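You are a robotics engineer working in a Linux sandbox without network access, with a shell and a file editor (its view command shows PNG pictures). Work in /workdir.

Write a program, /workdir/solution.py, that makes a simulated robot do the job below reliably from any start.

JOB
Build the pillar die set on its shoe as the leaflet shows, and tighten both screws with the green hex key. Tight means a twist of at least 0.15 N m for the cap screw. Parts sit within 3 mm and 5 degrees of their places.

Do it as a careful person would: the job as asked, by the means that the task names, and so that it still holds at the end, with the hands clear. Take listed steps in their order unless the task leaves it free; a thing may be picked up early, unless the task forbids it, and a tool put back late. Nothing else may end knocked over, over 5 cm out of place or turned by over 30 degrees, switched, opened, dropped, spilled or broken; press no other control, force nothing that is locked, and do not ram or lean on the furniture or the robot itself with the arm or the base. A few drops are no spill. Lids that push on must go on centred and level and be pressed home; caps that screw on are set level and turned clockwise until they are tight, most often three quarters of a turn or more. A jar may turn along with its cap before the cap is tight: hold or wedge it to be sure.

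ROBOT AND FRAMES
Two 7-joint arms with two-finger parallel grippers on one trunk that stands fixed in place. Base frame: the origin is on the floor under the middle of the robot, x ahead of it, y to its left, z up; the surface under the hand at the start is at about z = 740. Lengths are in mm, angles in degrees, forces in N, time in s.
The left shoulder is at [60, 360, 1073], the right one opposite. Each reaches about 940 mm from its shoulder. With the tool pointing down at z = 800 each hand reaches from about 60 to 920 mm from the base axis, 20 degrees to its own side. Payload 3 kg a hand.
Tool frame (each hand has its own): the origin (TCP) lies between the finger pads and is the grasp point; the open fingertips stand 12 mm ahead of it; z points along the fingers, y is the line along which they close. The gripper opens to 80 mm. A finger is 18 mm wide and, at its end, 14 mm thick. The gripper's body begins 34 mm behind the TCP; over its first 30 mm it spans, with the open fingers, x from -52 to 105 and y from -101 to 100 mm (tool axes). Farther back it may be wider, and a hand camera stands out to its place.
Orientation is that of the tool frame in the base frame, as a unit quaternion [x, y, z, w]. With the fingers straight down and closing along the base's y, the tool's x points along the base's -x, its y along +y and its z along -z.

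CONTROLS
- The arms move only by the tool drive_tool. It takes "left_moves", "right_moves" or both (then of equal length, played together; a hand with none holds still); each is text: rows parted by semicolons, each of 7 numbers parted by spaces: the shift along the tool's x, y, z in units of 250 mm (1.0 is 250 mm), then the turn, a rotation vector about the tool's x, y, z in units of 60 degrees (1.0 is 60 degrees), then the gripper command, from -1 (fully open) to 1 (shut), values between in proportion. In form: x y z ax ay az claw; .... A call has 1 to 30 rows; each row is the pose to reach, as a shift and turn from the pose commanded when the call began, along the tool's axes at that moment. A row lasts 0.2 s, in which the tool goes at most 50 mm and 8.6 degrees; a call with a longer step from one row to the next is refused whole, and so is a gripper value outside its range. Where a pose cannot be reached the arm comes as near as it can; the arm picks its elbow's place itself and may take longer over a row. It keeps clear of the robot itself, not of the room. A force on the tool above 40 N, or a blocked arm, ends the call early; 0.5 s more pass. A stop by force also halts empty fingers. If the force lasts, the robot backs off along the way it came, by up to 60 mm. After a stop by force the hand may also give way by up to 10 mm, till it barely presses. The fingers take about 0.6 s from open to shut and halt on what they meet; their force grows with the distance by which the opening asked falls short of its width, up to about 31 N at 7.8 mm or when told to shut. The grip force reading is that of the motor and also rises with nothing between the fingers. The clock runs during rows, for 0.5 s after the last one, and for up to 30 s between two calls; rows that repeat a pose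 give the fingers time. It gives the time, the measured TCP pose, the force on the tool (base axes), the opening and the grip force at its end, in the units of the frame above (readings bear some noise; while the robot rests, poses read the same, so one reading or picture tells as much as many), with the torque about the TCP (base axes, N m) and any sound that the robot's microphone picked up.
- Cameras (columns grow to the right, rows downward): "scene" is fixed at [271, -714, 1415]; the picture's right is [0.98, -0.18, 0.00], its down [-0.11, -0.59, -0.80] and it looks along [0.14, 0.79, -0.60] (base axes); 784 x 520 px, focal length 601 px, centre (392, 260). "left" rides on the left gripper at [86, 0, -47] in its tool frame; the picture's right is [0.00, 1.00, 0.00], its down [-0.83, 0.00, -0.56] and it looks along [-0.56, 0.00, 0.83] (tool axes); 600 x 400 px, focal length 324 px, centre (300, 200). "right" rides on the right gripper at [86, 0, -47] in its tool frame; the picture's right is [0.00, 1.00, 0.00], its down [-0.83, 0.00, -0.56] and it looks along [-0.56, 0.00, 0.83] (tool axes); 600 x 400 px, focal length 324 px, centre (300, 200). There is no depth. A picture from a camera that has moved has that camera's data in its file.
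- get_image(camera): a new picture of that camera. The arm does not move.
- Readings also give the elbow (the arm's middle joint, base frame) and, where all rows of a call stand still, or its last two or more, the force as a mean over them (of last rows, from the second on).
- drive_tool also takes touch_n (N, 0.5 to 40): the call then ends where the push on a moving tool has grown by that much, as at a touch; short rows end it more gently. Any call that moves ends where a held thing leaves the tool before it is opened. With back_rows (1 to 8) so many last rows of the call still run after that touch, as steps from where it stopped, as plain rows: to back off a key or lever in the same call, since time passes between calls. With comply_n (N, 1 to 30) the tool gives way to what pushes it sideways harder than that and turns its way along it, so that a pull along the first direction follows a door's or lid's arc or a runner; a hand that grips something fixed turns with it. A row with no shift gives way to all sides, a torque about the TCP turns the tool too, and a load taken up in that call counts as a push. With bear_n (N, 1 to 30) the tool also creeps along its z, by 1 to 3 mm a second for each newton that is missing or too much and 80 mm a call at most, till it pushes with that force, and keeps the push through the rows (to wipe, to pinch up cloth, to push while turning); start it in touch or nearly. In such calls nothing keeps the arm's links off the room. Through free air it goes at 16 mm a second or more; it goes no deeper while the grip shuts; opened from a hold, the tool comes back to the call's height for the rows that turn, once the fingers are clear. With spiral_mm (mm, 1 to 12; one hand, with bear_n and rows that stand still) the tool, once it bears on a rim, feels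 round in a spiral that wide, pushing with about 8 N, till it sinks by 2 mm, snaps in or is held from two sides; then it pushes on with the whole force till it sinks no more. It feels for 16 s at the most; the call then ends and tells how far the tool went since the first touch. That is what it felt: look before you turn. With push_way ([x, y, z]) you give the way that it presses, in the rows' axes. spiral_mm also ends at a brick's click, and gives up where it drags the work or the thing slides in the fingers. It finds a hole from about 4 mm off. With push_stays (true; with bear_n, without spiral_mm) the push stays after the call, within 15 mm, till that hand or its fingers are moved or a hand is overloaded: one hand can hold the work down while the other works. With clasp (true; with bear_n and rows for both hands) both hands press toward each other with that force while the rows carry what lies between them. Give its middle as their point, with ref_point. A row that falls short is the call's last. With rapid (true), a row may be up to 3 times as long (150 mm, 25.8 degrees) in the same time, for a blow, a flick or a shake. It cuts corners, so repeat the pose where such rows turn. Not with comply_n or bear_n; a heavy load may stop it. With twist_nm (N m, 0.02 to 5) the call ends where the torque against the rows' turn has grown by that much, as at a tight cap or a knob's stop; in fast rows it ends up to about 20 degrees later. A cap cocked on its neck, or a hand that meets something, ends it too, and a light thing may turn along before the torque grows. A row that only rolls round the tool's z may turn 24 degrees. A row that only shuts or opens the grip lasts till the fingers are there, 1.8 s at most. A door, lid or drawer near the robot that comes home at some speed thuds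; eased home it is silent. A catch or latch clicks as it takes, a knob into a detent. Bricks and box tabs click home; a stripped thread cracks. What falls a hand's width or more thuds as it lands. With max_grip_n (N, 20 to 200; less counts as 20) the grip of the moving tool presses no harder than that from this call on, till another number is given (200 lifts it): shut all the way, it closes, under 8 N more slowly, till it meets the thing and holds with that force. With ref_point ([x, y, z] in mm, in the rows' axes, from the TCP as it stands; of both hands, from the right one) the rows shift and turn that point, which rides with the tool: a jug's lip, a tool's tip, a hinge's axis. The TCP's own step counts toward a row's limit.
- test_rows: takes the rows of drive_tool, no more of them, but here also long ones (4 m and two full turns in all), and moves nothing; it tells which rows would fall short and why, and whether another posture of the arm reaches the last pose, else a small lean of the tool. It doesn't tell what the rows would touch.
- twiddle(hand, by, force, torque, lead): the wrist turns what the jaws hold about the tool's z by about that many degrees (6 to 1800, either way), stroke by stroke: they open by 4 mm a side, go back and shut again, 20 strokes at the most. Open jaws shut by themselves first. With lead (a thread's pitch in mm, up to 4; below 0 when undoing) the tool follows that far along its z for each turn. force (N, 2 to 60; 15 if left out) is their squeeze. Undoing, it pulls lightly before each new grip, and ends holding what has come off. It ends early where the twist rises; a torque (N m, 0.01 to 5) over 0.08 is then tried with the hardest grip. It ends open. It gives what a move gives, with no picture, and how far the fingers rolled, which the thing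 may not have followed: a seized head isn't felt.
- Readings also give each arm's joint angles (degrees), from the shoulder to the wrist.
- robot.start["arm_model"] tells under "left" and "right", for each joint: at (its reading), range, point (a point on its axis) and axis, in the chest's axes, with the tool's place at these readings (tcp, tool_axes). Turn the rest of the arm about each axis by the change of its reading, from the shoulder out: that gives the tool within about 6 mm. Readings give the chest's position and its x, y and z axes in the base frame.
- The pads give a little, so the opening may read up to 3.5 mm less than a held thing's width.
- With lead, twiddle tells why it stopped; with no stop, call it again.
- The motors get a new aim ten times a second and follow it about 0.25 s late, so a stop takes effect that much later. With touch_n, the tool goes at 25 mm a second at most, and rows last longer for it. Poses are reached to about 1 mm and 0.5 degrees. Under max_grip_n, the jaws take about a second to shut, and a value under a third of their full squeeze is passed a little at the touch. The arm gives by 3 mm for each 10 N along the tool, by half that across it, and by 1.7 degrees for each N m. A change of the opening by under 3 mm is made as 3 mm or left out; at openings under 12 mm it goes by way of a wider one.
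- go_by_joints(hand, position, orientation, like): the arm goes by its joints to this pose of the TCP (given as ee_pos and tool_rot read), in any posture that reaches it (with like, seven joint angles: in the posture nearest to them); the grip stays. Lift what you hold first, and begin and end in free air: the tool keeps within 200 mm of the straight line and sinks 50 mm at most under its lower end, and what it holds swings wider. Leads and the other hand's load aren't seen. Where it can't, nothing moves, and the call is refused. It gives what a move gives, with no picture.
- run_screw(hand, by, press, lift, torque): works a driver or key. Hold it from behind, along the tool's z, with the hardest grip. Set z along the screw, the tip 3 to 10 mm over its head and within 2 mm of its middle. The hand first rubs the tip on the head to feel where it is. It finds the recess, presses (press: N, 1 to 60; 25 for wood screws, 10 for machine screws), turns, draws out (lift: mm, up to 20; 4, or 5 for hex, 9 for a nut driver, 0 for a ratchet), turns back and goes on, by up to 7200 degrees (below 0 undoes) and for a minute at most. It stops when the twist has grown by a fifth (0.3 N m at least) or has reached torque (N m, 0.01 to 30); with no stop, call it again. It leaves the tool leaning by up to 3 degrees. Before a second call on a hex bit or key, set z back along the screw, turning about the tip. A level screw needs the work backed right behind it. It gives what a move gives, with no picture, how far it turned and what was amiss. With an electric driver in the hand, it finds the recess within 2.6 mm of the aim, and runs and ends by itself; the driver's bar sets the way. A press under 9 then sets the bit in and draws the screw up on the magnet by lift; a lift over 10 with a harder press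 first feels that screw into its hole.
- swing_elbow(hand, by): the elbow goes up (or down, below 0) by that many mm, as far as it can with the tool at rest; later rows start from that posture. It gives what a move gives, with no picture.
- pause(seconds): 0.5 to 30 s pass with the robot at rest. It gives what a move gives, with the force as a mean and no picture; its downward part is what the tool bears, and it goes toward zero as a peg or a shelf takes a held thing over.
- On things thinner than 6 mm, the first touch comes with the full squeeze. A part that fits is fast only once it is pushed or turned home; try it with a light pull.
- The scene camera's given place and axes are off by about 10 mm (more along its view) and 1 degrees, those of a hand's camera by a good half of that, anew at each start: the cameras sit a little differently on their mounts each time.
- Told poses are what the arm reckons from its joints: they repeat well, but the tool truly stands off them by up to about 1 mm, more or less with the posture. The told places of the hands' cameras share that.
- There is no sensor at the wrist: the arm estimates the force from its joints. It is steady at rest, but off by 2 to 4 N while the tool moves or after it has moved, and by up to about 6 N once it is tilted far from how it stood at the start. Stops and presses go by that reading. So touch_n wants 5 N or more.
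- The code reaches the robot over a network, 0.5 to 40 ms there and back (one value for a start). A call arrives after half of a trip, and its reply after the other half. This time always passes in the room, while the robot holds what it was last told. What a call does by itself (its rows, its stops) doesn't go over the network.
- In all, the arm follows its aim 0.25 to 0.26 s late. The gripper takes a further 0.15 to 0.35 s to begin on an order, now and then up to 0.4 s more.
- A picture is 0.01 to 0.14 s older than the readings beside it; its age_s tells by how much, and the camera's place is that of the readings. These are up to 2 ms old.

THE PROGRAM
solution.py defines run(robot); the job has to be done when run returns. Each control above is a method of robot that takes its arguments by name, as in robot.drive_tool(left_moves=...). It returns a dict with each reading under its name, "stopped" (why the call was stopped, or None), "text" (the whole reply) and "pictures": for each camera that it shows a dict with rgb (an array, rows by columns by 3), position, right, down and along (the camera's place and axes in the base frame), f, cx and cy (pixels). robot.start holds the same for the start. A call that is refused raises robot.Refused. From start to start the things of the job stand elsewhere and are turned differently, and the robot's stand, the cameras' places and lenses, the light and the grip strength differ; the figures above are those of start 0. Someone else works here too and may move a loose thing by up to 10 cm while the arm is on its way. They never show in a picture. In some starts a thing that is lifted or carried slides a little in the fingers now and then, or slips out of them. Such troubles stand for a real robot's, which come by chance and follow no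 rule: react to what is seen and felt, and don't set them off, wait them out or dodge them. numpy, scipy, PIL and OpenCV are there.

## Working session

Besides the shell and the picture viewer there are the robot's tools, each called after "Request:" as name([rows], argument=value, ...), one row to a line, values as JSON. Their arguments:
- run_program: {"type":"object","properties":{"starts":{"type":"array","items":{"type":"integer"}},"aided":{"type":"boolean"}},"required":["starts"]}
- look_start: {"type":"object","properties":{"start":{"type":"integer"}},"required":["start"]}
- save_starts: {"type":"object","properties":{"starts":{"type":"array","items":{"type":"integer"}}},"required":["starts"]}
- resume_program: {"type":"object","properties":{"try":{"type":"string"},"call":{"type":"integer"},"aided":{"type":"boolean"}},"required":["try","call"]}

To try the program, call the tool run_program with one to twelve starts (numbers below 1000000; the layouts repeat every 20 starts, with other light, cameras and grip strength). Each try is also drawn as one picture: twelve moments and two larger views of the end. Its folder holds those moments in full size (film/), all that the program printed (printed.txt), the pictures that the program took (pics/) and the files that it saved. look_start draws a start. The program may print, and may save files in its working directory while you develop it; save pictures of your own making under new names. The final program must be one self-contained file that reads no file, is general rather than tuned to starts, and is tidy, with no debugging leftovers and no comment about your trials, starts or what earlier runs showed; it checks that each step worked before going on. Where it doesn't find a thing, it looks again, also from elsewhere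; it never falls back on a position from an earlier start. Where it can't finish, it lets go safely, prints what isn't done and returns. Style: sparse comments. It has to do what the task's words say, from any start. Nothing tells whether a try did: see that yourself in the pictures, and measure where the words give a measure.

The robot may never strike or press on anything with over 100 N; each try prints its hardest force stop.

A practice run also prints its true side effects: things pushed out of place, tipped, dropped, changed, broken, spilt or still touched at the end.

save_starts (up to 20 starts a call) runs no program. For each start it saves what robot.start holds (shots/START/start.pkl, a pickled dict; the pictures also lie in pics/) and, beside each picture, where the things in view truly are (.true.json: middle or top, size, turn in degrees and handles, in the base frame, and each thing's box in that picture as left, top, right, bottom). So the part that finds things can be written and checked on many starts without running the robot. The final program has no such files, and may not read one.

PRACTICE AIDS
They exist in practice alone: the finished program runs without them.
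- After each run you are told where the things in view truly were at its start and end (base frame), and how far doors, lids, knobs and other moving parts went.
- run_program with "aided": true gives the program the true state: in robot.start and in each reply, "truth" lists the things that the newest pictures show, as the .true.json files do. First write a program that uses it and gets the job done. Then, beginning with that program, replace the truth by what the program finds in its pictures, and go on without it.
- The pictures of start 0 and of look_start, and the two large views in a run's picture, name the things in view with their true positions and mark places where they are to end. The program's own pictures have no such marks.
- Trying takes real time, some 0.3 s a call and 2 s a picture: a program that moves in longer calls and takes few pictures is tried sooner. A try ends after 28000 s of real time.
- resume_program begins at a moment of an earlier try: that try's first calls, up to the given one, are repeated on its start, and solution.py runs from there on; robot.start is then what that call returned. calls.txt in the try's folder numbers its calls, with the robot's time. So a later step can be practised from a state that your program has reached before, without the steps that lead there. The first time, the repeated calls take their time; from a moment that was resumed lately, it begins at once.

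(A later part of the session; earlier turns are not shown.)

Request:
run_program(starts=[20,21,23,26,28,29], aided=true)

```text
start 20: the program ran to its end; ended at 60 s after 54 calls; force stops 0; side effects: none; picture: runs/006_start20/film.png
truly, at the start (base frame, mm): guide pillar middle [607.0, 272.0, 809.0], turned -90.0 degrees; dowel middle [607.0, 187.0, 775.0], turned -90.0 degrees; urethane spring middle [551.0, 255.0, 777.0], turned -169.0 degrees; guide bush middle [407.0, 268.0, 767.0], turned -123.0 degrees; guide pillar middle [607.0, 227.0, 809.0], turned -90.0 degrees; dowel middle [607.0, 153.0, 775.0], turned -90.0 degrees; urethane spring middle [487.0, 209.0, 777.0], turned 63.0 degrees; guide bush middle [565.0, 139.0, 767.0], turned -100.0 degrees; die plate middle [372.0, -14.0, 757.0], turned -104.0 degrees; die button middle [387.0, 90.0, 762.0], turned 75.0 degrees; stripper bridge middle [518.0, -290.0, 757.0], turned 58.0 degrees; blue top plate middle [597.0, 10.0, 759.0], turned -90.0 degrees; headed punch middle [387.0, -133.0, 774.0], turned -57.0 degrees; shank plate middle [432.0, -221.0, 771.0], turned -1.0 degrees; cap screw middle [616.0, 121.0, 757.0], turned -75.0 degrees; cap screw middle [627.0, -104.0, 757.0], turned -142.0 degrees
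truly, at the end (base frame, mm): guide pillar middle [607.0, 272.0, 809.0], turned -90.0 degrees; dowel middle [607.0, 187.0, 775.0], turned -90.0 degrees; urethane spring middle [551.0, 255.0, 777.0], turned -169.0 degrees; guide bush middle [407.0, 268.0, 767.0], turned -123.0 degrees; guide pillar middle [607.0, 227.0, 809.0], turned -90.0 degrees; dowel middle [607.0, 153.0, 775.0], turned -90.0 degrees; urethane spring middle [487.0, 209.0, 777.0], turned 63.0 degrees; guide bush middle [565.0, 139.0, 767.0], turned -100.0 degrees; die plate middle [372.0, -14.0, 757.0], turned -104.0 degrees; die button middle [387.0, 90.0, 762.0], turned 75.0 degrees; stripper bridge middle [518.0, -290.0, 757.0], turned 58.0 degrees; blue top plate middle [597.0, 10.0, 759.0], turned -90.0 degrees; headed punch middle [387.0, -133.0, 774.0], turned -57.0 degrees; shank plate middle [432.0, -221.0, 771.0], turned -1.0 degrees; cap screw middle [616.0, 121.0, 757.0], turned -75.0 degrees; cap screw middle [627.0, -104.0, 757.0], turned -142.0 degrees
5] w 80.1 q [-8.5, -22.8, 14.2, 140.4, 6.3, 61.9, 1.4] 
left 2.4 32.6 at [ 479.8  430.3 1079.8] err [-0.2  0.3 -0.2] [-0.11  0.   -0.34] F [-0.5, 0.9, -3.9] T [-0.05, -0.26, 0.02] w 80.1 q [-14.2, -21.6, 4.4, 140.0, 1.9, 61.5, -11.3] 
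right 2.8 35.1 at [ 464.5  -59.6 1137. ] err [0.1 0.4 0.3] [-0.01 -0.05 -0.11] F [-0.4, -0.6, 1.0] T [-0.02, 0.02, 0.09] w 80.1 q [22.8, -2.2, 10.3, 109.5, 8.6, 85.3, 31.6] 
right 2.2 37.0 at [431.7  59.  959. ] err [ 0.2 -0.1  0.3] [0.   0.   0.01] F [-0.6, -0.1, 1.2] T [-0.05, 0.01, 0.16] w 80.1 q [32.0, 10.4, 16.7, 123.4, -4.1, 46.6, 91.2] 
right 3.2 39.5 at [424.  -28.2 959.2] err [ 0.2 -0.   0.5] [0.11 0.03 0.02] F [-0.5, 1.2, 1.3] T [-0.16, -0.11, -0.01] w 80.1 q [24.5, -0.2, 17.9, 137.0, 0.3, 43.3, 12.2] 
right 3.3 42.0 at [503.3 -65.3 958.7] err [ 0.  -0.1  0. ] [ 0.18 -0.15  0.14] F [-2.1, 0.2, 0.7] T [-0.01, -0.09, 0.16] w 80.1 q [18.2, 6.0, 15.5, 129.3, -2.2, 44.7, -64.9] 
right 3.4 44.8 at [516.9  25.9 960.9] err [-0.3  0.2 -0.1] [-0.33  0.06  0.21] F [-0.7, -1.9, 1.2] T [0.0, 0.05, -0.13] w 80.1 q [32.9, 34.4, 7.6, 83.3, 0.6, 92.3, 10.0] 
right 2.2 46.5 at [ 496.3 -190.5  998. ] err [-0.  -0.5  0.6] [ 0.09 -0.04 -0.14] F [-0.5, -0.9, 0.9] T [0.1, 0.28, -0.14] w 80.1 q [19.5, 5.3, -1.4, 120.7, 8.0, 78.1, 15.0] 
right 2.8 48.8 at [ 460.6 -240.1  990.8] err [-0.5  0.   0.2] [-0.06  0.04  0.23] F [-0.3, -0.1, 1.0] T [0.12, 0.25, 0.08] w 80.1 q [20.3, -11.9, -1.3, 143.3, -8.2, 56.5, -36.2] 
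right 2.6 50.7 at [367.3 -16.5 878.8] err [-0.4 -0.   0.1] [ 0.11  0.25 -0.1 ] F [-0.1, -0.6, 1.1] T [-0.02, -0.07, 0.06] w 80.1 q [32.8, 8.9, 14.3, 138.1, 1.4, 42.9, 16.2] 
right 3.0 53.0 at [ 514.  -292.9  878.8] err [ 0.3 -0.4  0.1] [ 0.25  0.16 -0.14] F [-1.1, 0.1, 1.7] T [-0.16, 0.05, 0.01] w 80.1 q [11.7, 8.3, -2.5, 138.6, -4.3, 42.7, -17.3] 
right 2.3 54.7 at [ 382.1 -135.3  896.3] err [-0.6  0.2  0.6] [0.15 0.14 0.01] F [0.0, -1.0, 1.6] T [0.13, 0.18, 0.07] w 80.1 q [24.4, -3.3, 10.3, 150.4, 2.4, 42.8, 2.8] 
right 1.5 56.1 at [ 427.1 -224.   893.1] err [-0.6 -0.5  0.4] [ 0.26  0.17 -0.  ] F [-1.1, 1.4, 1.1] T [-0.14, 0.11, 0.08] w 80.1 q [17.3, -3.0, 3.4, 150.7, -1.7, 42.2, -7.9] 
right 2.7 58.0 at [ 622.3 -106.2  878.3] err [-0.4  0.3 -0.4] [-0.08  0.08 -0.08] F [-0.3, 0.4, 1.0] T [-0.17, -0.1, 0.26] w 80.1 q [23.0, 30.6, 1.7, 103.1, -2.2, 56.4, -4.0] 
right 2.8 60.1 at [ 479.9 -290.6 1079.9] err [-0.1 -0.6 -0.1] [0.23 0.23 0.  ] F [0.3, 0.5, 1.6] T [-0.2, 0.29, 0.13] w 80.1 q [14.6, -21.5, -4.9, 139.9, -1.8, 61.8, 10.9]

start 21: the program ran to its end; ended at 58 s after 54 calls; force stops 0; side effects: none; picture: runs/006_start21/film.png
truly, at the start (base frame, mm): guide pillar middle [657.0, 322.0, 809.0], turned -90.0 degrees; dowel middle [657.0, 237.0, 775.0], turned -90.0 degrees; urethane spring middle [484.0, 219.0, 777.0], turned 143.0 degrees; guide bush middle [390.0, 165.0, 754.0], turned 79.0 degrees; guide pillar middle [657.0, 277.0, 809.0], turned -90.0 degrees; dowel middle [657.0, 203.0, 775.0], turned -90.0 degrees; urethane spring middle [538.0, 206.0, 777.0], turned -70.0 degrees; guide bush middle [383.0, 340.0, 754.0], turned -88.0 degrees; die plate middle [509.0, 356.0, 757.0], turned 34.0 degrees; die button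 middle [428.0, 16.0, 762.0], turned -90.0 degrees; stripper bridge middle [491.0, -198.0, 761.0], turned -96.0 degrees; blue top plate middle [632.0, 73.0, 759.0], turned 89.0 degrees; headed punch middle [600.0, -119.0, 774.0], turned -134.0 degrees; shank plate middle [491.0, -119.0, 771.0], turned 10.0 degrees; cap screw middle [694.0, -148.0, 751.0], turned -23.0 degrees; cap screw middle [535.0, -241.0, 745.0], turned -72.0 degrees
truly, at the end (base frame, mm): guide pillar middle [657.0, 322.0, 809.0], turned -90.0 degrees; dowel middle [657.0, 237.0, 775.0], turned -90.0 degrees; urethane spring middle [484.0, 219.0, 777.0], turned 143.0 degrees; guide bush middle [390.0, 165.0, 754.0], turned 79.0 degrees; guide pillar middle [657.0, 277.0, 809.0], turned -90.0 degrees; dowel middle [656.0, 203.0, 775.0], turned -90.0 degrees; urethane spring middle [538.0, 206.0, 777.0], turned -70.0 degrees; guide bush middle [383.0, 340.0, 754.0], turned -88.0 degrees; die plate middle [509.0, 356.0, 757.0], turned 33.0 degrees; die button middle [427.0, 16.0, 762.0], turned -90.0 degrees; stripper bridge middle [490.0, -198.0, 761.0], turned -96.0 degrees; blue top plate middle [631.0, 73.0, 759.0], turned 89.0 degrees; headed punch middle [599.0, -119.0, 774.0], turned -134.0 degrees; shank plate middle [490.0, -119.0, 771.0], turned 10.0 degrees; cap screw middle [693.0, -148.0, 751.0], turned -23.0 degrees; cap screw middle [535.0, -241.0, 745.0], turned -72.0 degrees
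.6, 0.8, 138.3, 0.5, 61.2, -16.5] 
right 2.3 32.1 at [ 464.2  -59.8 1136.1] err [-0.2  0.2 -0.6] [-0.03 -0.18 -0.23] F [-0.9, 1.4, 0.3] T [-0.11, -0.07, -0.04] w 80.0 q [21.8, -2.4, 11.4, 109.8, 8.6, 85.0, 31.7] 
right 2.3 34.0 at [481.3 109.4 958. ] err [-0.2  0.3 -0.7] [-0.1   0.4   0.01] F [-0.4, 1.0, 1.3] T [-0.05, 0.02, -0.02] w 80.0 q [35.2, 21.7, 14.0, 107.1, -6.3, 52.3, 92.1] 
right 2.7 36.6 at [473.9  21.6 958.8] err [ 0.1 -0.2  0.1] [ 0.25 -0.05 -0.2 ] F [-2.2, 1.1, -0.6] T [-0.11, -0.12, 0.0] w 80.0 q [21.4, 11.2, 21.6, 122.8, -5.4, 46.7, 16.6] 
right 3.0 39.1 at [553.1 -15.5 958.3] err [-0.2 -0.3 -0.4] [0.31 0.19 0.23] F [-1.2, 1.4, 1.6] T [-0.18, -0.03, -0.15] w 80.0 q [10.0, 18.2, 26.2, 114.2, -10.0, 49.8, -58.6] 
right 3.6 41.9 at [567.5  75.  960.8] err [ 0.3 -0.7 -0.2] [ 0.13  0.15 -0.28] F [-2.9, -1.9, 1.2] T [0.02, -0.44, -0.05] w 80.0 q [31.7, 53.5, 14.2, 51.6, -4.7, 105.4, 13.4] 
right 2.5 43.8 at [ 545.8 -140.7  997.4] err [-0.5 -0.7  0. ] [ 0.11 -0.04 -0.02] F [0.0, -0.1, 0.2] T [-0.06, 0.13, -0.09] w 80.0 q [13.5, 15.7, 8.3, 106.8, 7.0, 81.0, 19.4] 
right 3.1 46.1 at [ 511.2 -190.2  990.1] err [ 0.1 -0.1 -0.5] [-0.18  0.24  0.12] F [-0.5, 1.4, 1.0] T [-0.01, 0.08, -0.14] w 80.0 q [11.9, -1.0, 10.6, 130.9, -7.1, 58.5, -33.5] 
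right 2.5 48.1 at [423.9  13.7 883.3] err [ 0.2  0.2 -0.4] [ 0.01 -0.26 -0.1 ] F [0.1, 0.2, 0.5] T [-0.06, 0.02, 0.06] w 80.0 q [26.2, 17.1, 19.1, 125.7, -4.2, 47.7, 18.2] 
right 2.4 50.0 at [ 486.2 -200.7  883. ] err [-0.5 -0.2  0.3] [ 0.09 -0.12 -0.12] F [-0.5, 1.9, 0.2] T [-0.06, 0.02, 0.06] w 80.0 q [10.9, 7.4, 9.8, 139.1, -4.1, 43.3, -5.9] 
right 2.1 51.5 at [ 595.9 -122.1  895.6] err [ 0.2 -0.6 -0.1] [-0.05 -0.03 -0.08] F [-2.2, 0.0, 1.1] T [-0.01, -0.26, 0.02] w 80.0 q [14.6, 24.7, 10.4, 110.5, -6.5, 55.4, -1.4] 
right 1.9 52.9 at [ 486.9 -121.7  893.1] err [ 0.2 -0.2  0.4] [-0.02 -0.15 -0.11] F [-1.6, 1.3, 0.7] T [-0.12, -0.08, -0.04] w 80.0 q [16.0, 11.0, 13.2, 132.0, -3.7, 47.2, 2.1] 
right 5.3 54.6 at [ 690.  -150.8  872.8] err [ 0.3 -0.3  0.1] [-0.05 -0.03 -0.08] F [-2.0, -1.8, 0.7] T [0.12, -0.08, 0.0] w 80.0 q [12.4, 38.9, 7.9, 90.2, -7.9, 61.3, -6.5] 
right 9.2 56.4 at [ 530.  -244.1  866.9] err [-0.7 -0.6  0.2] [-0.03 -0.16 -0.22] F [-1.2, 0.9, 2.4] T [-0.15, 0.02, 0.0] w 80.0 q [6.7, 13.3, 7.7, 133.6, -6.6, 42.9, -10.4] 
right 4.7 58.1 at [ 479.4 -240.  1079.5] err [-0.6  0.  -0.5] [ 0.11  0.   -0.11] F [-2.8, 2.1, 2.1] T [-0.16, -0.38, -0.02] w 80.0 q [6.5, -19.9, 8.8, 138.2, 3.5, 61.4, 13.2]

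start 23: the program ran to its end; ended at 60 s after 54 calls; force stops 0; side effects: none; picture: runs/006_start23/film.png
truly, at the start (base frame, mm): guide pillar middle [707.0, 272.0, 809.0], turned -90.0 degrees; dowel middle [707.0, 187.0, 775.0], turned -90.0 degrees; urethane spring middle [635.0, 268.0, 777.0], turned -90.0 degrees; guide bush middle [573.0, 268.0, 767.0], turned -90.0 degrees; guide pillar middle [707.0, 227.0, 809.0], turned -90.0 degrees; dowel middle [707.0, 153.0, 775.0], turned -90.0 degrees; urethane spring middle [649.0, 179.0, 777.0], turned -147.0 degrees; guide bush middle [489.0, 30.0, 767.0], turned 104.0 degrees; die plate middle [494.0, 251.0, 758.0], turned -31.0 degrees; die button middle [456.0, 138.0, 751.0], turned 92.0 degrees; stripper bridge middle [535.0, -261.0, 761.0], turned 66.0 degrees; blue top plate middle [697.0, 10.0, 759.0], turned -90.0 degrees; headed punch middle [672.0, -222.0, 774.0], turned 171.0 degrees; shank plate middle [615.0, -141.0, 771.0], turned 69.0 degrees; cap screw middle [745.0, 69.0, 751.0], turned 14.0 degrees; cap screw middle [678.0, -127.0, 758.0], turned -15.0 degrees
truly, at the end (base frame, mm): guide pillar middle [707.0, 272.0, 809.0], turned -90.0 degrees; dowel middle [707.0, 187.0, 775.0], turned -90.0 degrees; urethane spring middle [635.0, 268.0, 777.0], turned -90.0 degrees; guide bush middle [573.0, 268.0, 767.0], turned -90.0 degrees; guide pillar middle [707.0, 227.0, 809.0], turned -90.0 degrees; dowel middle [707.0, 153.0, 775.0], turned -90.0 degrees; urethane spring middle [649.0, 179.0, 777.0], turned -147.0 degrees; guide bush middle [489.0, 30.0, 767.0], turned 104.0 degrees; die plate middle [494.0, 251.0, 758.0], turned -31.0 degrees; die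 button middle [456.0, 138.0, 751.0], turned 92.0 degrees; stripper bridge middle [535.0, -261.0, 761.0], turned 66.0 degrees; blue top plate middle [697.0, 10.0, 759.0], turned -90.0 degrees; headed punch middle [672.0, -222.0, 774.0], turned 171.0 degrees; shank plate middle [615.0, -141.0, 771.0], turned 69.0 degrees; cap screw middle [745.0, 69.0, 751.0], turned 14.0 degrees; cap screw middle [678.0, -127.0, 758.0], turned -15.0 degrees
1, 0.07] w 79.9 q [15.6, 56.2, 13.1, 60.2, -12.4, 75.0, -1.8] 
left 3.7 34.3 at [ 479.1  309.5 1079.2] err [-0.9 -0.5 -0.8] [0. 0. 0.] F [-0.7, 0.5, 0.7] T [0.13, -0.06, 0.06] w 79.9 q [-1.1, -22.3, 7.4, 140.6, 3.2, 61.6, 4.3] 
left 1.6 35.7 at [ 479.5  429.7 1079.8] err [-0.5 -0.3 -0.2] [0.   0.11 0.  ] F [-0.2, 1.1, -0.5] T [-0.01, -0.03, 0.15] w 79.9 q [-7.0, -21.6, -2.3, 140.0, -1.0, 61.7, -8.7] 
right 2.8 38.1 at [ 464.1  -59.5 1136.7] err [-0.3  0.5 -0. ] [ 0.23 -0.18 -0.03] F [1.0, -2.1, 0.7] T [0.26, 0.04, -0.01] w 79.9 q [18.8, -2.4, 14.3, 109.7, 8.8, 85.0, 31.4] 
right 2.5 40.1 at [531.3  59.5 958.4] err [-0.2  0.4 -0.3] [ 0.04  0.11 -0.13] F [1.1, 0.8, 1.1] T [-0.08, -0.02, 0.13] w 79.9 q [29.0, 21.6, 13.7, 107.2, -6.3, 52.0, 85.9] 
right 2.8 42.7 at [524.1 -27.9 958.2] err [ 0.3  0.3 -0.5] [0.   0.   0.27] F [-1.8, 2.2, -0.2] T [-0.22, 0.03, 0.03] w 79.9 q [14.9, 12.6, 21.2, 121.0, -6.1, 47.4, 9.6] 
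right 3.0 45.3 at [603.5 -65.7 958.2] err [ 0.2 -0.5 -0.5] [ 0.16  0.01 -0.02] F [-2.5, 0.4, -1.2] T [-0.16, -0.06, -0.05] w 79.9 q [3.9, 21.0, 26.4, 110.1, -11.7, 51.4, -63.9] 
right 3.5 48.1 at [617.6  25.6 960.9] err [ 0.4 -0.1 -0.1] [ 0.22 -0.09 -0.18] F [1.0, 0.2, 1.8] T [0.2, 0.15, 0.11] w 79.9 q [28.3, 58.4, 13.1, 42.4, -7.3, 109.6, 7.7] 
right 2.3 50.0 at [ 597.1 -190.8  997.1] err [ 0.8 -0.8 -0.3] [ 0.2  -0.04 -0.16] F [-0.1, -0.5, 1.5] T [0.07, -0.01, 0.03] w 79.9 q [8.6, 21.3, 7.6, 98.3, 4.2, 84.4, 15.1] 
right 2.5 52.4 at [ 561.1 -240.3  990.9] err [ 0.  -0.2  0.3] [0.2  0.06 0.22] F [0.8, -0.6, 1.8] T [0.25, 0.11, -0.03] w 79.9 q [4.9, 3.7, 10.6, 125.2, -8.8, 58.6, -39.5] 
right 1.7 53.9 at [ 531.  -263.7  882. ] err [ 0.3 -0.2 -0.7] [-0.14  0.3  -0.09] F [-0.8, -0.2, 1.4] T [0.05, -0.15, 0.13] w 79.9 q [4.5, 11.1, 7.7, 133.9, -6.5, 45.2, -12.7] 
right 2.2 55.5 at [ 667.7 -224.3  895.5] err [-0.   0.2 -0.2] [-0.23  0.27  0.14] F [-1.2, -0.6, 0.8] T [0.05, -0.31, 0.1] w 79.9 q [6.8, 30.1, 7.4, 101.4, -7.8, 58.9, -12.0] 
right 1.6 56.9 at [ 611.2 -143.1  892.5] err [ 0.5  0.4 -0.2] [-0.2   0.16  0.15] F [-0.3, 0.3, 1.7] T [0.13, -0.12, 0.02] w 79.9 q [12.4, 25.9, 10.2, 108.9, -7.2, 55.9, -3.5] 
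right 1.6 58.1 at [ 674.3 -130.1  879.4] err [ 0.6 -0.6 -0.3] [-0.23  0.27  0.14] F [-0.9, 0.8, -0.9] T [-0.11, -0.1, 0.03] w 79.9 q [13.3, 37.3, 9.2, 92.0, -8.2, 61.6, -4.4] 
right 2.9 60.5 at [ 479.8 -290.  1079.5] err [-0.2  0.  -0.5] [-0.11  0.23 -0.23] F [-0.5, 0.5, 0.2] T [0.06, 0.11, -0.07] w 79.9 q [4.8, -21.5, 4.4, 139.9, 1.8, 61.7, 8.3]

start 26: the program ran to its end; ended at 59 s after 54 calls; force stops 0; side effects: none; picture: runs/006_start26/film.png
truly, at the start (base frame, mm): guide pillar middle [557.0, 222.0, 809.0], turned -90.0 degrees; dowel middle [557.0, 137.0, 775.0], turned -90.0 degrees; urethane spring middle [504.0, 286.0, 755.0], turned 179.0 degrees; guide bush middle [423.0, 218.0, 767.0], turned -90.0 degrees; guide pillar middle [557.0, 177.0, 809.0], turned -90.0 degrees; dowel middle [557.0, 103.0, 775.0], turned -90.0 degrees; urethane spring middle [475.0, 171.0, 777.0], turned 86.0 degrees; guide bush middle [335.0, 94.0, 767.0], turned 154.0 degrees; die plate middle [322.0, 168.0, 758.0], turned 28.0 degrees; die button middle [485.0, 82.0, 762.0], turned 25.0 degrees; stripper bridge middle [384.0, -356.0, 752.0], turned -12.0 degrees; blue top plate middle [547.0, -40.0, 759.0], turned -90.0 degrees; headed punch middle [597.0, -256.0, 762.0], turned -70.0 degrees; shank plate middle [331.0, -41.0, 771.0], turned 79.0 degrees; cap screw middle [440.0, -200.0, 757.0], turned -149.0 degrees; cap screw middle [592.0, -213.0, 751.0], turned 55.0 degrees
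truly, at the end (base frame, mm): guide pillar middle [557.0, 222.0, 809.0], turned -90.0 degrees; dowel middle [557.0, 137.0, 775.0], turned -90.0 degrees; urethane spring middle [504.0, 286.0, 755.0], turned 179.0 degrees; guide bush middle [423.0, 218.0, 767.0], turned -90.0 degrees; guide pillar middle [557.0, 177.0, 809.0], turned -90.0 degrees; dowel middle [557.0, 103.0, 775.0], turned -90.0 degrees; urethane spring middle [475.0, 171.0, 777.0], turned 86.0 degrees; guide bush middle [335.0, 94.0, 767.0], turned 154.0 degrees; die plate middle [322.0, 168.0, 758.0], turned 28.0 degrees; die button middle [485.0, 82.0, 762.0], turned 25.0 degrees; stripper bridge middle [384.0, -356.0, 752.0], turned -12.0 degrees; blue top plate middle [547.0, -40.0, 759.0], turned -90.0 degrees; headed punch middle [597.0, -256.0, 762.0], turned -70.0 degrees; shank plate middle [331.0, -41.0, 771.0], turned 79.0 degrees; cap screw middle [440.0, -200.0, 757.0], turned -149.0 degrees; cap screw middle [592.0, -213.0, 751.0], turned 55.0 degrees
02, -0.05] w 80.0 q [2.0, -20.9, 10.7, 139.1, 4.2, 61.5, 9.8] 
left 1.6 31.1 at [ 479.7  380.  1079.8] err [-0.3  0.  -0.2] [-0.11  0.    0.11] F [0.9, 0.9, -0.5] T [-0.11, -0.05, -0.06] w 80.0 q [-3.8, -22.5, 1.0, 140.8, 0.5, 61.7, -3.0] 
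right 3.2 33.6 at [ 464.6  -59.9 1136.7] err [ 0.2  0.1 -0. ] [-0.24  0.06 -0.08] F [-2.0, 1.0, 0.0] T [-0.1, -0.34, 0.08] w 80.0 q [14.4, -2.1, 18.6, 109.3, 8.8, 85.6, 31.4] 
right 2.4 35.5 at [381.2   9.5 959. ] err [-0.3  0.4  0.3] [ 0.29  0.14 -0.13] F [-0.3, 0.2, 0.0] T [0.0, 0.04, 0.02] w 80.0 q [19.8, -0.8, 29.1, 137.6, 1.0, 42.9, 88.4] 
right 3.0 38.0 at [373.9 -78.2 958.8] err [ 0.1 -0.   0.1] [0.22 0.06 0.13] F [1.2, 1.9, -1.6] T [-0.17, 0.07, 0.03] w 80.0 q [22.6, -12.2, 19.7, 150.1, 6.5, 41.4, 7.0] 
right 2.8 40.6 at [ 453.3 -115.2  958.7] err [0. 0. 0.] [-0.16 -0.01 -0.02] F [-0.8, -0.6, -2.7] T [0.13, -0.18, 0.13] w 80.0 q [23.1, -4.7, 8.9, 142.4, 0.8, 42.3, -68.6] 
right 3.5 43.3 at [467.3 -24.6 960.8] err [ 0.1 -0.3 -0.2] [-0.27 -0.07 -0.16] F [-0.5, 0.1, 0.1] T [0.0, -0.05, 0.02] w 80.0 q [29.0, 21.7, 10.1, 103.8, 0.8, 84.5, 9.3] 
right 2.2 45.0 at [ 445.8 -240.3  997.5] err [-0.5 -0.3  0.1] [0.   0.07 0.  ] F [1.0, 0.7, -0.6] T [-0.06, 0.08, 0.0] w 80.0 q [15.3, -4.7, -0.8, 133.0, 6.2, 76.2, 11.7] 
right 2.8 47.4 at [ 411.4 -289.6  991.1] err [0.3 0.5 0.5] [ 0.06  0.23 -0.15] F [0.3, 0.6, -1.5] T [-0.12, -0.06, 0.04] w 80.0 q [18.1, -23.0, -3.9, 153.8, -10.2, 56.8, -39.1] 
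right 1.9 48.9 at [ 379.7 -358.9  874.3] err [-0.  -0.4  0.6] [0.04 0.11 0.02] F [1.2, -0.3, 1.8] T [-0.01, -0.01, 0.01] w 80.0 q [8.4, -11.2, -7.6, 164.5, -10.6, 36.0, -19.8] 
right 5.1 51.0 at [ 592.9 -258.3  884. ] err [0.2 0.2 0.3] [0.02 0.22 0.13] F [-1.1, -0.7, -0.8] T [0.07, -0.2, -0.06] w 80.0 q [13.7, 19.1, -2.2, 121.2, -3.2, 49.5, -16.3] 
right 6.9 53.3 at [326.3 -43.6 892.7] err [-0.4 -0.1 -0. ] [-0.06  0.08  0.14] F [-0.2, -1.6, 0.4] T [0.16, -0.24, 0.0] w 80.0 q [33.2, 0.2, 15.8, 146.9, 4.8, 42.6, 15.1] 
right 2.4 55.0 at [ 435.8 -202.7  878.4] err [ 0.1 -0.2 -0.3] [0.05 0.11 0.13] F [0.9, 0.4, 0.1] T [0.09, 0.07, -0.09] w 80.0 q [19.8, 1.5, 3.2, 148.0, -1.9, 40.6, -5.7] 
right 2.2 56.6 at [ 587.2 -216.   872.4] err [-0.5 -0.5 -0.3] [0.01 0.22 0.02] F [-0.2, -0.7, 0.1] T [0.02, -0.06, 0.05] w 80.0 q [18.2, 21.0, -2.4, 120.1, -2.0, 48.8, -12.8] 
right 2.4 58.5 at [ 479.8 -340.2 1080.1] err [-0.2 -0.2  0.1] [-0.11 -0.11 -0.11] F [0.2, -0.6, -1.5] T [-0.06, -0.03, -0.02] w 80.0 q [10.8, -22.8, -7.5, 140.9, -3.4, 61.6, 5.6]

start 28: the program ran to its end; ended at 64 s after 54 calls; force stops 0; side effects: none; picture: runs/006_start28/film.png
truly, at the start (base frame, mm): guide pillar middle [557.0, 272.0, 809.0], turned -90.0 degrees; dowel middle [557.0, 187.0, 775.0], turned -90.0 degrees; urethane spring middle [485.0, 268.0, 777.0], turned -90.0 degrees; guide bush middle [338.0, 103.0, 767.0], turned 138.0 degrees; guide pillar middle [557.0, 227.0, 809.0], turned -90.0 degrees; dowel middle [557.0, 153.0, 775.0], turned -90.0 degrees; urethane spring middle [451.0, 222.0, 777.0], turned -13.0 degrees; guide bush middle [510.0, 151.0, 767.0], turned 77.0 degrees; die plate middle [329.0, 234.0, 758.0], turned -70.0 degrees; die button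 middle [358.0, 40.0, 762.0], turned -17.0 degrees; stripper bridge middle [314.0, -91.0, 757.0], turned 171.0 degrees; blue top plate middle [547.0, 10.0, 759.0], turned -90.0 degrees; headed punch middle [302.0, -253.0, 748.0], turned 82.0 degrees; shank plate middle [475.0, -254.0, 771.0], turned -87.0 degrees; cap screw middle [320.0, -224.0, 752.0], turned -145.0 degrees; cap screw middle [592.0, 100.0, 745.0], turned 41.0 degrees
truly, at the end (base frame, mm): guide pillar middle [557.0, 272.0, 809.0], turned -90.0 degrees; dowel middle [557.0, 187.0, 775.0], turned -90.0 degrees; urethane spring middle [485.0, 268.0, 777.0], turned -90.0 degrees; guide bush middle [338.0, 103.0, 767.0], turned 138.0 degrees; guide pillar middle [557.0, 227.0, 809.0], turned -90.0 degrees; dowel middle [557.0, 153.0, 775.0], turned -90.0 degrees; urethane spring middle [451.0, 222.0, 777.0], turned -13.0 degrees; guide bush middle [510.0, 151.0, 767.0], turned 77.0 degrees; die plate middle [329.0, 234.0, 758.0], turned -70.0 degrees; die button middle [358.0, 40.0, 762.0], turned -17.0 degrees; stripper bridge middle [314.0, -91.0, 757.0], turned 171.0 degrees; blue top plate middle [547.0, 10.0, 759.0], turned -90.0 degrees; headed punch middle [302.0, -253.0, 748.0], turned 82.0 degrees; shank plate middle [475.0, -254.0, 771.0], turned -87.0 degrees; cap screw middle [320.0, -224.0, 752.0], turned -145.0 degrees; cap screw middle [592.0, 100.0, 745.0], turned 41.0 degrees
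4, 29.7, 24.4, 110.5, -15.7, 53.3, 6.4] 
left 3.0 34.7 at [ 479.8  309.6 1079.3] err [-0.2 -0.4 -0.7] [ 0.23 -0.11 -0.11] F [-0.7, -0.9, -0.3] T [0.12, 0.04, 0.0] w 80.0 q [-12.6, -23.3, 18.2, 140.4, 7.8, 61.9, 0.3] 
left 1.5 36.0 at [ 480.2  430.3 1079.7] err [ 0.2  0.3 -0.3] [ 0.23 -0.11 -0.11] F [-1.7, -1.0, -0.6] T [0.2, -0.21, -0.07] w 80.0 q [-18.2, -21.7, 8.2, 140.0, 3.3, 61.5, -12.3] 
right 2.6 38.5 at [ 464.2  -60.5 1136.8] err [-0.2 -0.5  0.1] [ 0.11  0.06 -0.01] F [-0.7, -0.7, 0.1] T [0.2, -0.08, 0.16] w 80.0 q [20.6, -2.3, 12.4, 109.6, 8.7, 85.4, 31.3] 
right 2.3 40.5 at [381.6  59.  959.1] err [ 0.1 -0.1  0.4] [ 0.11 -0.04  0.12] F [0.5, -1.9, 2.1] T [0.07, 0.02, 0.22] w 80.0 q [29.9, 5.6, 22.8, 130.0, -3.1, 44.8, 94.6] 
right 3.6 43.1 at [374.1 -28.5 958.7] err [ 0.3 -0.3  0. ] [0.08 0.14 0.02] F [0.8, 1.5, -0.4] T [-0.1, 0.06, 0.17] w 80.0 q [26.8, -6.1, 19.8, 143.7, 3.3, 42.1, 14.1] 
right 3.1 45.7 at [453.  -65.7 958.9] err [-0.3 -0.5  0.2] [-0.34  0.13  0.14] F [-0.4, -0.6, 0.4] T [0.1, -0.13, -0.03] w 80.0 q [24.3, -0.3, 12.6, 137.0, -0.1, 43.6, -63.2] 
right 3.5 48.4 at [466.8  24.8 960.9] err [-0.4 -0.9 -0.1] [0.03 0.01 0.11] F [-1.7, -1.0, -0.4] T [-0.06, -0.04, 0.04] w 80.0 q [34.4, 26.9, 8.3, 95.6, 2.5, 87.1, 11.9] 
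right 2.3 50.2 at [ 446.3 -190.5  997.4] err [-0.  -0.5  0. ] [ 0.36 -0.18  0.04] F [-1.0, -0.5, 0.2] T [0.12, -0.18, 0.12] w 80.0 q [21.4, -2.4, -1.4, 130.5, 8.8, 75.6, 15.9] 
right 3.1 52.6 at [ 410.9 -240.5  990.6] err [-0.2 -0.4 -0. ] [ 0.08 -0.02 -0.03] F [0.4, 0.7, 0.7] T [-0.1, -0.03, 0.08] w 80.0 q [23.9, -20.3, -2.7, 151.4, -8.4, 56.9, -33.4] 
right 2.5 54.4 at [309.4 -93.7 878.8] err [-0.3 -0.2  0.1] [-0.18  0.05  0.04] F [0.3, -1.5, 1.3] T [0.39, 0.12, 0.11] w 80.0 q [33.0, -4.8, 13.4, 155.9, 6.2, 38.7, 11.1] 
right 5.2 58.4 at [ 297.7 -256.4  869.7] err [-0.  -0.9 -0. ] [0.08 0.   0.13] F [0.3, 1.4, 1.2] T [-0.16, 0.08, 0.21] w 80.0 q [-34.0, -49.5, 76.3, 169.8, 59.3, 59.2, -46.5] 
right 2.2 60.0 at [ 470.7 -257.3  892.5] err [-0.  -0.8 -0.2] [0.05 0.11 0.13] F [-0.9, -0.3, -0.5] T [0.0, 0.02, 0.04] w 80.0 q [-76.5, -41.7, 93.6, 141.5, 47.3, 58.6, -49.5] 
right 2.1 61.5 at [ 316.  -227.2  873.4] err [ 0.3 -0.7 -0.3] [-0.03 -0.03  0.14] F [0.6, -0.4, 1.1] T [-0.01, 0.11, -0.02] w 80.0 q [-36.9, -47.3, 78.7, 164.7, 57.6, 58.9, -42.9] 
right 3.1 63.7 at [ 480.6 -291.1 1079.9] err [ 0.6 -1.1 -0.1] [ 0.23  0.11 -0.11] F [0.0, -0.6, -0.1] T [0.06, 0.1, -0.1] w 80.0 q [-61.8, -47.9, 59.7, 136.8, 41.3, 76.8, -24.4]

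start 29: the program ran to its end; ended at 61 s after 54 calls; force stops 0; side effects: none; picture: runs/006_start29/film.png
truly, at the start (base frame, mm): guide pillar middle [607.0, 322.0, 809.0], turned -90.0 degrees; dowel middle [607.0, 237.0, 775.0], turned -90.0 degrees; urethane spring middle [551.0, 257.0, 777.0], turned 80.0 degrees; guide bush middle [404.0, 389.0, 754.0], turned 1.0 degrees; guide pillar middle [607.0, 277.0, 809.0], turned -90.0 degrees; dowel middle [607.0, 203.0, 775.0], turned -90.0 degrees; urethane spring middle [498.0, 251.0, 777.0], turned 123.0 degrees; guide bush middle [376.0, 61.0, 767.0], turned -89.0 degrees; die plate middle [407.0, 265.0, 758.0], turned -90.0 degrees; die button middle [462.0, 184.0, 762.0], turned 162.0 degrees; stripper bridge middle [334.0, -109.0, 749.0], turned -92.0 degrees; blue top plate middle [597.0, 60.0, 759.0], turned -90.0 degrees; headed punch middle [641.0, 249.0, 762.0], turned -32.0 degrees; shank plate middle [387.0, 130.0, 771.0], turned 112.0 degrees; cap screw middle [448.0, -218.0, 757.0], turned 107.0 degrees; cap screw middle [489.0, -139.0, 757.0], turned -145.0 degrees
truly, at the end (base frame, mm): guide pillar middle [607.0, 322.0, 809.0], turned -90.0 degrees; dowel middle [607.0, 237.0, 775.0], turned -90.0 degrees; urethane spring middle [551.0, 257.0, 777.0], turned 80.0 degrees; guide bush middle [404.0, 389.0, 754.0], turned 1.0 degrees; guide pillar middle [607.0, 277.0, 809.0], turned -90.0 degrees; urethane spring middle [498.0, 251.0, 777.0], turned 123.0 degrees; guide bush middle [376.0, 61.0, 767.0], turned -89.0 degrees; die plate middle [407.0, 265.0, 758.0], turned -90.0 degrees; die button middle [462.0, 184.0, 762.0], turned 162.0 degrees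; stripper bridge middle [334.0, -109.0, 749.0], turned -92.0 degrees; blue top plate middle [597.0, 60.0, 759.0], turned -90.0 degrees; headed punch middle [641.0, 249.0, 762.0], turned -32.0 degrees; shank plate middle [387.0, 130.0, 771.0], turned 112.0 degrees; cap screw middle [448.0, -218.0, 757.0], turned 107.0 degrees; cap screw middle [489.0, -139.0, 757.0], turned -145.0 degrees; green hex key middle [607.0, -202.0, 818.0], turned 0.0 degrees
q [-8.3, 27.2, 21.2, 110.5, -15.5, 54.8, -8.2] 
left 2.8 34.0 at [382.6 132.3 892.9] err [-0.1 -0.2  0.2] [0.08 0.08 0.08] F [0.3, -1.4, -0.6] T [0.18, 0.04, -0.04] w 79.9 q [1.1, -2.9, 34.2, 150.1, 3.8, 42.4, 2.2] 
left 2.8 36.2 at [ 480.4  360.2 1080. ] err [0.4 0.2 0. ] [-0.23 -0.23  0.11] F [-0.6, -1.3, -0.3] T [0.17, -0.13, -0.04] w 79.9 q [-16.3, -23.4, 15.1, 140.9, 7.0, 61.9, -5.7] 
left 1.8 37.7 at [ 479.6  479.9 1079.5] err [-0.4 -0.1 -0.5] [-0.23 -0.23  0.  ] F [0.2, -2.5, 0.7] T [0.1, -0.06, 0.1] w 79.9 q [-21.9, -19.7, 5.5, 138.3, 2.3, 61.2, -17.8] 
right 3.1 40.0 at [ 464.3  -60.2 1136.5] err [-0.1 -0.2 -0.2] [ 0.03 -0.05  0.23] F [-0.6, 1.3, -0.5] T [-0.38, -0.02, -0.06] w 79.9 q [26.2, -2.2, 7.0, 109.5, 8.4, 85.4, 31.3] 
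right 2.2 42.0 at [431.8 108.8 958.4] err [ 0.3 -0.3 -0.3] [0.08 0.22 0.01] F [0.6, 1.2, 0.7] T [-0.11, -0.12, -0.09] w 79.9 q [41.5, 16.2, 10.5, 114.9, -3.6, 49.3, 94.0] 
right 2.8 44.6 at [424.1  21.6 958.8] err [ 0.3 -0.2  0.1] [ 0.36 -0.02  0.13] F [0.3, 2.2, -0.4] T [-0.2, 0.11, -0.22] w 79.9 q [30.8, 5.2, 15.5, 130.3, -1.7, 44.4, 17.4] 
right 2.5 47.1 at [503.  -15.5 958.6] err [-0.3 -0.3 -0.1] [-0.   -0.    0.14] F [0.8, 0.9, 0.3] T [-0.17, -0.09, -0.02] w 79.9 q [21.4, 10.7, 16.8, 123.1, -4.2, 46.7, -59.4] 
right 2.9 49.9 at [516.6  75.7 960.8] err [-0.6  0.  -0.2] [-0.    0.11  0.1 ] F [-1.1, 0.8, -0.7] T [-0.09, -0.16, 0.11] w 79.9 q [35.3, 41.5, 9.4, 71.8, 0.7, 96.4, 13.7] 
right 1.7 51.7 at [ 496.3 -140.3  997.4] err [-0.  -0.3  0. ] [-0.02  0.07 -0.11] F [0.1, 1.4, -0.6] T [-0.11, 0.26, -0.1] w 79.9 q [21.5, 8.1, 1.6, 117.1, 9.6, 78.2, 19.3] 
right 2.7 54.1 at [ 461.4 -190.5  990.4] err [ 0.3 -0.4 -0.2] [ 0.03  0.08 -0.03] F [-0.2, 1.6, 0.0] T [-0.02, -0.14, 0.06] w 79.9 q [22.1, -8.6, 2.8, 139.6, -6.3, 57.3, -31.5] 
right 1.9 55.8 at [ 329.6 -112.2  870.3] err [-0.1 -0.7 -0.4] [ 0.03  0.11 -0.09] F [-0.6, 2.6, -0.2] T [-0.25, -0.06, 0.09] w 79.9 q [28.9, -3.1, 13.4, 155.7, 4.8, 37.2, 8.3] 
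right 1.8 57.4 at [ 444.2 -221.3  878.8] err [ 0.5 -0.8  0.1] [0.15 0.14 0.01] F [-0.3, 3.0, -0.4] T [-0.36, -0.13, -0.09] w 79.9 q [17.6, 1.6, 2.6, 147.8, -2.5, 40.6, -7.7] 
right 1.3 58.6 at [ 484.7 -141.4  878. ] err [-0.   0.1 -0.7] [0.04 0.11 0.02] F [-0.5, 1.4, -0.5] T [-0.13, -0.27, -0.03] w 79.9 q [21.3, 11.2, 6.0, 134.4, -2.3, 44.7, -1.0] 
right 2.5 60.5 at [ 480.2 -240.5 1080.1] err [ 0.2 -0.5  0.1] [-0.23 -0.11  0.11] F [-0.7, 1.3, 0.0] T [-0.17, -0.06, -0.32] w 79.9 q [17.3, -19.5, -1.3, 138.1, -0.7, 61.4, 16.3]
```

```bash
ls /workdir/runs
```

```text
002_start0
003_start0
004_start0
005_start9
006_start20
006_start21
006_start23
006_start26
006_start28
006_start29
```

```bash
mkdir -p /workdir/dev/src; cd /workdir/dev/src; cat > 00_head.py <<'E'
"""Builds the pillar die set on its shoe and tightens both cap screws with the hex key."""
import itertools
from dataclasses import dataclass

import cv2
import numpy as np
from scipy.optimize import least_squares
from scipy.spatial.transform import Rotation

X, Y, Z = np.eye(3)


# ---------------------------------------------------------------- poses (4 x 4, mm and degrees)

def pose(p=(0, 0, 0), R=np.eye(3)):
    T = np.eye(4)
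    T[:3, :3], T[:3, 3] = R, p
    return T


def turn(axis, degrees):
    return pose(R=Rotation.from_rotvec(unit(axis) * degrees, degrees=True).as_matrix())


def unit(v):
    v = np.asarray(v, float)
    return v / np.maximum(np.linalg.norm(v, axis=-1, keepdims=True), 1e-12)


def inv(T):
    return pose(-T[:3, :3].T @ T[:3, 3], T[:3, :3].T)


def apply(T, points):
    return np.asarray(points, float) @ T[:3, :3].T + T[:3, 3]


def shifted(T, d):
    return pose(T[:3, 3] + d, T[:3, :3])


def nudged(T, twist):
    """T shifted by twist[:3] and turned about its own origin by twist[3:] (radians, outer axes)."""
    return pose(T[:3, 3] + twist[:3], Rotation.from_rotvec(twist[3:]).as_matrix() @ T[:3, :3])


def twist_between(A, B):
    return np.r_[B[:3, 3] - A[:3, 3], Rotation.from_matrix(B[:3, :3] @ A[:3, :3].T).as_rotvec()]


def gap(A, B):
    d = twist_between(A, B)
    return np.linalg.norm(d[:3]), np.degrees(np.linalg.norm(d[3:]))


def angle(a, b):
    return np.degrees(np.arccos(np.clip(unit(a) @ unit(b), -1, 1)))


def swing(a, b):
    """The smallest turn that takes direction a to direction b."""
    axis = np.cross(a, b)
    if np.linalg.norm(axis) < 1e-9:
        axis = np.cross(a, X if abs(unit(a)[0]) < 0.9 else Y)
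    return turn(axis, angle(a, b))


def heading(v):
    return np.degrees(np.arctan2(v[1], v[0]))


def cross(a, b):
    return np.stack([a[..., 1] * b[..., 2] - a[..., 2] * b[..., 1], a[..., 2] * b[..., 0] - a[..., 0] * b[..., 2],
                     a[..., 0] * b[..., 1] - a[..., 1] * b[..., 0]], -1)


def dot(a, b):
    return np.einsum('...i,...i', a, b)


DOWN = turn(Y, 180)

E
cat > 10_shapes.py <<'E'

# ---------------------------------------------------------------- shapes

@dataclass
class Solid:
    """A block, or an upright rod where round. Holes are (x, y, radius) and run along z."""
    centre: np.ndarray
    half: np.ndarray
    round: bool
    colour: str
    holes: tuple
    bevel: float

    def distance(self, p):
        q = np.abs(p - self.centre)
        if self.round:
            a, b = np.hypot(q[..., 0], q[..., 1]) - self.half[0], q[..., 2] - self.half[2]
            return np.hypot(np.maximum(a, 0), np.maximum(b, 0)) + np.minimum(np.maximum(a, b), 0)
        q -= self.half
        return np.linalg.norm(np.maximum(q, 0), axis=-1) + np.minimum(q.max(-1), 0)

    def span(self, eye, rays, grow=0.0):
        """Where eye + t * ray enters and leaves the solid; it misses where enter > leave."""
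        o, half = eye - self.centre, self.half + grow
        rays = np.where(np.abs(rays) < 1e-9, 1e-9, rays)
        a, b = (-half - o) / rays, (half - o) / rays
        enter, leave = np.minimum(a, b).max(-1), np.maximum(a, b).min(-1)
        if self.round:
            aa = rays[..., 0] ** 2 + rays[..., 1] ** 2
            mid = -(rays[..., 0] * o[0] + rays[..., 1] * o[1]) / aa
            square = mid ** 2 - (o[0] ** 2 + o[1] ** 2 - half[0] ** 2) / aa
            root = np.sqrt(np.maximum(square, 0))
            enter, leave = np.maximum(enter, mid - root), np.where(square > 0, np.minimum(leave, mid + root), -np.inf)
        return enter, leave

    def edges(self, step):
        """Rows of point, tangent, the two face normals and the bevel (below 0 for a hole's rim)."""
        rows = []

        def ring(x, y, r, z, up, sign, bevel):
            a = np.linspace(0, 2 * np.pi, max(12, int(2 * np.pi * r / step)), endpoint=False)
            out = np.c_[np.cos(a), np.sin(a), 0 * a]
            rows.append(np.c_[r * out + [x, y, z], cross(Z, out), np.tile(up * Z, (len(a), 1)), sign * out, 0 * a + bevel])

        for up in (-1, 1):
            z = self.centre[2] + up * self.half[2]
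            if self.round:
                ring(*self.centre[:2], self.half[0], z, up, 1, self.bevel)
            for x, y, r in self.holes:
                ring(x, y, r, z, up, -1, -1)
        for k, s, t in itertools.product(range(0 if self.round else 3), (-1, 1), (-1, 1)):
            along, n1, n2 = np.eye(3)[k], s * np.eye(3)[k - 1], t * np.eye(3)[k - 2]
            n = max(2, int(2 * self.half[k] / step))
            offsets = ((np.arange(n) + 0.5) / n * 2 - 1) * max(self.half[k] - 1, 1)
            points = self.centre + (n1 + n2) * self.half + np.outer(offsets, along)
            rows.append(np.c_[points, np.tile(np.r_[along, n1, n2, self.bevel], (n, 1))])
        return np.vstack(rows)

    def corners(self):
        if self.round:
            a = np.linspace(0, 2 * np.pi, 24, endpoint=False)
            return self.centre + self.half * np.vstack([np.c_[np.cos(a), np.sin(a), 0 * a + s] for s in (-1, 1)])
        return self.centre + self.half * np.array(list(itertools.product((-1, 1), repeat=3)))


def block(size_x, size_y, z0, z1, colour='', at=(0, 0), holes=(), bevel=0.5):
    return Solid(np.array([*at, (z0 + z1) / 2]), np.array([size_x, size_y, z1 - z0]) / 2, False, colour, holes, bevel)


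def rod(diameter, z0, z1, colour='', at=(0, 0), bore=0, bevel=1.0):
    holes = ((*at, bore / 2),) if bore else ()
    return Solid(np.array([*at, (z0 + z1) / 2]), np.array([diameter, diameter, z1 - z0]) / 2, True, colour, holes, bevel)


class Shape:
    def __init__(self, *solids, step=2.0):
        self.solids, self.step = solids, step
        rows = [s.edges(step) for s in solids]
        for i, row in enumerate(rows):
            outside = row[:, :3] + 0.3 * row[:, 6:9] + 0.3 * row[:, 9:12]
            keep = np.ones(len(row), bool)
            for other in solids[:i] + solids[i + 1:]:
                keep &= (other.distance(outside) > 0) | (row[:, 12] < 0) & (other.distance(outside) > -0.1)
            rows[i] = row[keep]
        self.edges = np.vstack(rows)
        self.corners = np.vstack([s.corners() for s in solids])
        self.radius = np.linalg.norm(self.corners, axis=1).max()

    def distance(self, points):
        return np.min([s.distance(points) for s in self.solids], axis=0)

    def hides(self, eye, points, grow=-0.4):
        hidden = np.zeros(len(points), bool)
        for s in self.solids:
            enter, leave = s.span(eye, points - eye, grow if grow > 0 else min(grow, -0.45 * s.bevel))
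            hidden |= (enter < leave) & (enter < 1) & (leave > 0)
        return hidden

    def outline(self, eye):
        """Edge points seen from eye, their tangents, outward normals and kinds (0 contour, 1 crease, 2 hole)."""
        P, T, n1, n2, bevel = np.split(self.edges, [3, 6, 9, 12], axis=1)
        view = unit(eye - P)
        f1, f2, hole = dot(n1, view), dot(n2, view), bevel[:, 0] < 0
        seen = np.where(hole, f1 > 0.25, (f1 > 0) | (f2 > 0))
        crease = (f1 > 0) & (f2 > 0)
        normal = unit(np.where(crease[:, None], n1 + n2, np.abs(f2)[:, None] * n1 + np.abs(f1)[:, None] * n2))
        normal[hole] = n2[hole]
        P = P + np.maximum(bevel, 0) * (normal - n1 - n2)
        parts = [(P[seen], T[seen], normal[seen], np.where(hole, 2, crease.astype(int))[seen])]
        for s in self.solids:
            d = (eye - s.centre) * [1, 1, 0]
            reach, r = np.linalg.norm(d), s.half[0]
            if s.round and reach > 1.3 * r:
                n = max(2, int(2 * s.half[2] / self.step))
                heights = np.outer(((np.arange(n) + 0.5) / n * 2 - 1) * max(s.half[2] - s.bevel, 0.5), Z)
                for side in (-1, 1):
                    out = (d * r + side * cross(Z, d) * np.sqrt(reach ** 2 - r ** 2)) / reach ** 2
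                    parts.append((s.centre + r * out + heights, np.tile(Z, (n, 1)), np.tile(out, (n, 1)), np.zeros(n, int)))
        P, T, normal, kind = (np.concatenate(c) for c in zip(*parts))
        seen = ~self.hides(eye, P)
        return P[seen], T[seen], normal[seen], kind[seen]

E
cat > /tmp/r.py <<'E'
import pickle,numpy as np,cv2,sys
sh=pickle.load(open('runs/003_start0/shots.pkl','rb'))
def rect(pic,x0,x1,y0,y1,z,s,dc=(0,0,0),grid=10):
    C=np.array([pic['right'],pic['down'],pic['along']]);c=np.array(pic['position'])+np.array(dc)@C
    yy,xx=np.meshgrid(np.arange(y1,y0,-1/s),np.arange(x1,x0,-1/s))
    Q=(np.dstack([xx,yy,0*xx+z])-c)@C.T
    im=cv2.remap(pic['rgb'],(Q[...,0]/Q[...,2]*pic['f']+299.5).astype('f4'),(Q[...,1]/Q[...,2]*pic['f']+199.5).astype('f4'),cv2.INTER_CUBIC)
    return im
sh2=pickle.load(open('runs/006_start20/shots.pkl','rb'))
ims=[]
for k in (0,4):
    im=rect(sh2[k][1],330,680,-330,350,752,2.4)
    for y in range(-300,350,50):
        cv2.line(im,(int((350-y)*2.4),0),(int((350-y)*2.4),2000),(255,0,255),1);cv2.putText(im,str(y-10+10),(int((350-y)*2.4),12),0,.5,(255,0,255))
    for x in range(350,680,50):
        cv2.line(im,(0,int((680-x)*2.4)),(2000,int((680-x)*2.4)),(255,0,255),1);cv2.putText(im,str(x),(0,int((680-x)*2.4)),0,.5,(255,0,255))
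    ims.append(im)
cv2.imwrite('/tmp/m.png',ims[0][...,::-1])
E
cd /workdir; python3 /tmp/r.py
```

```text
(no output)
```

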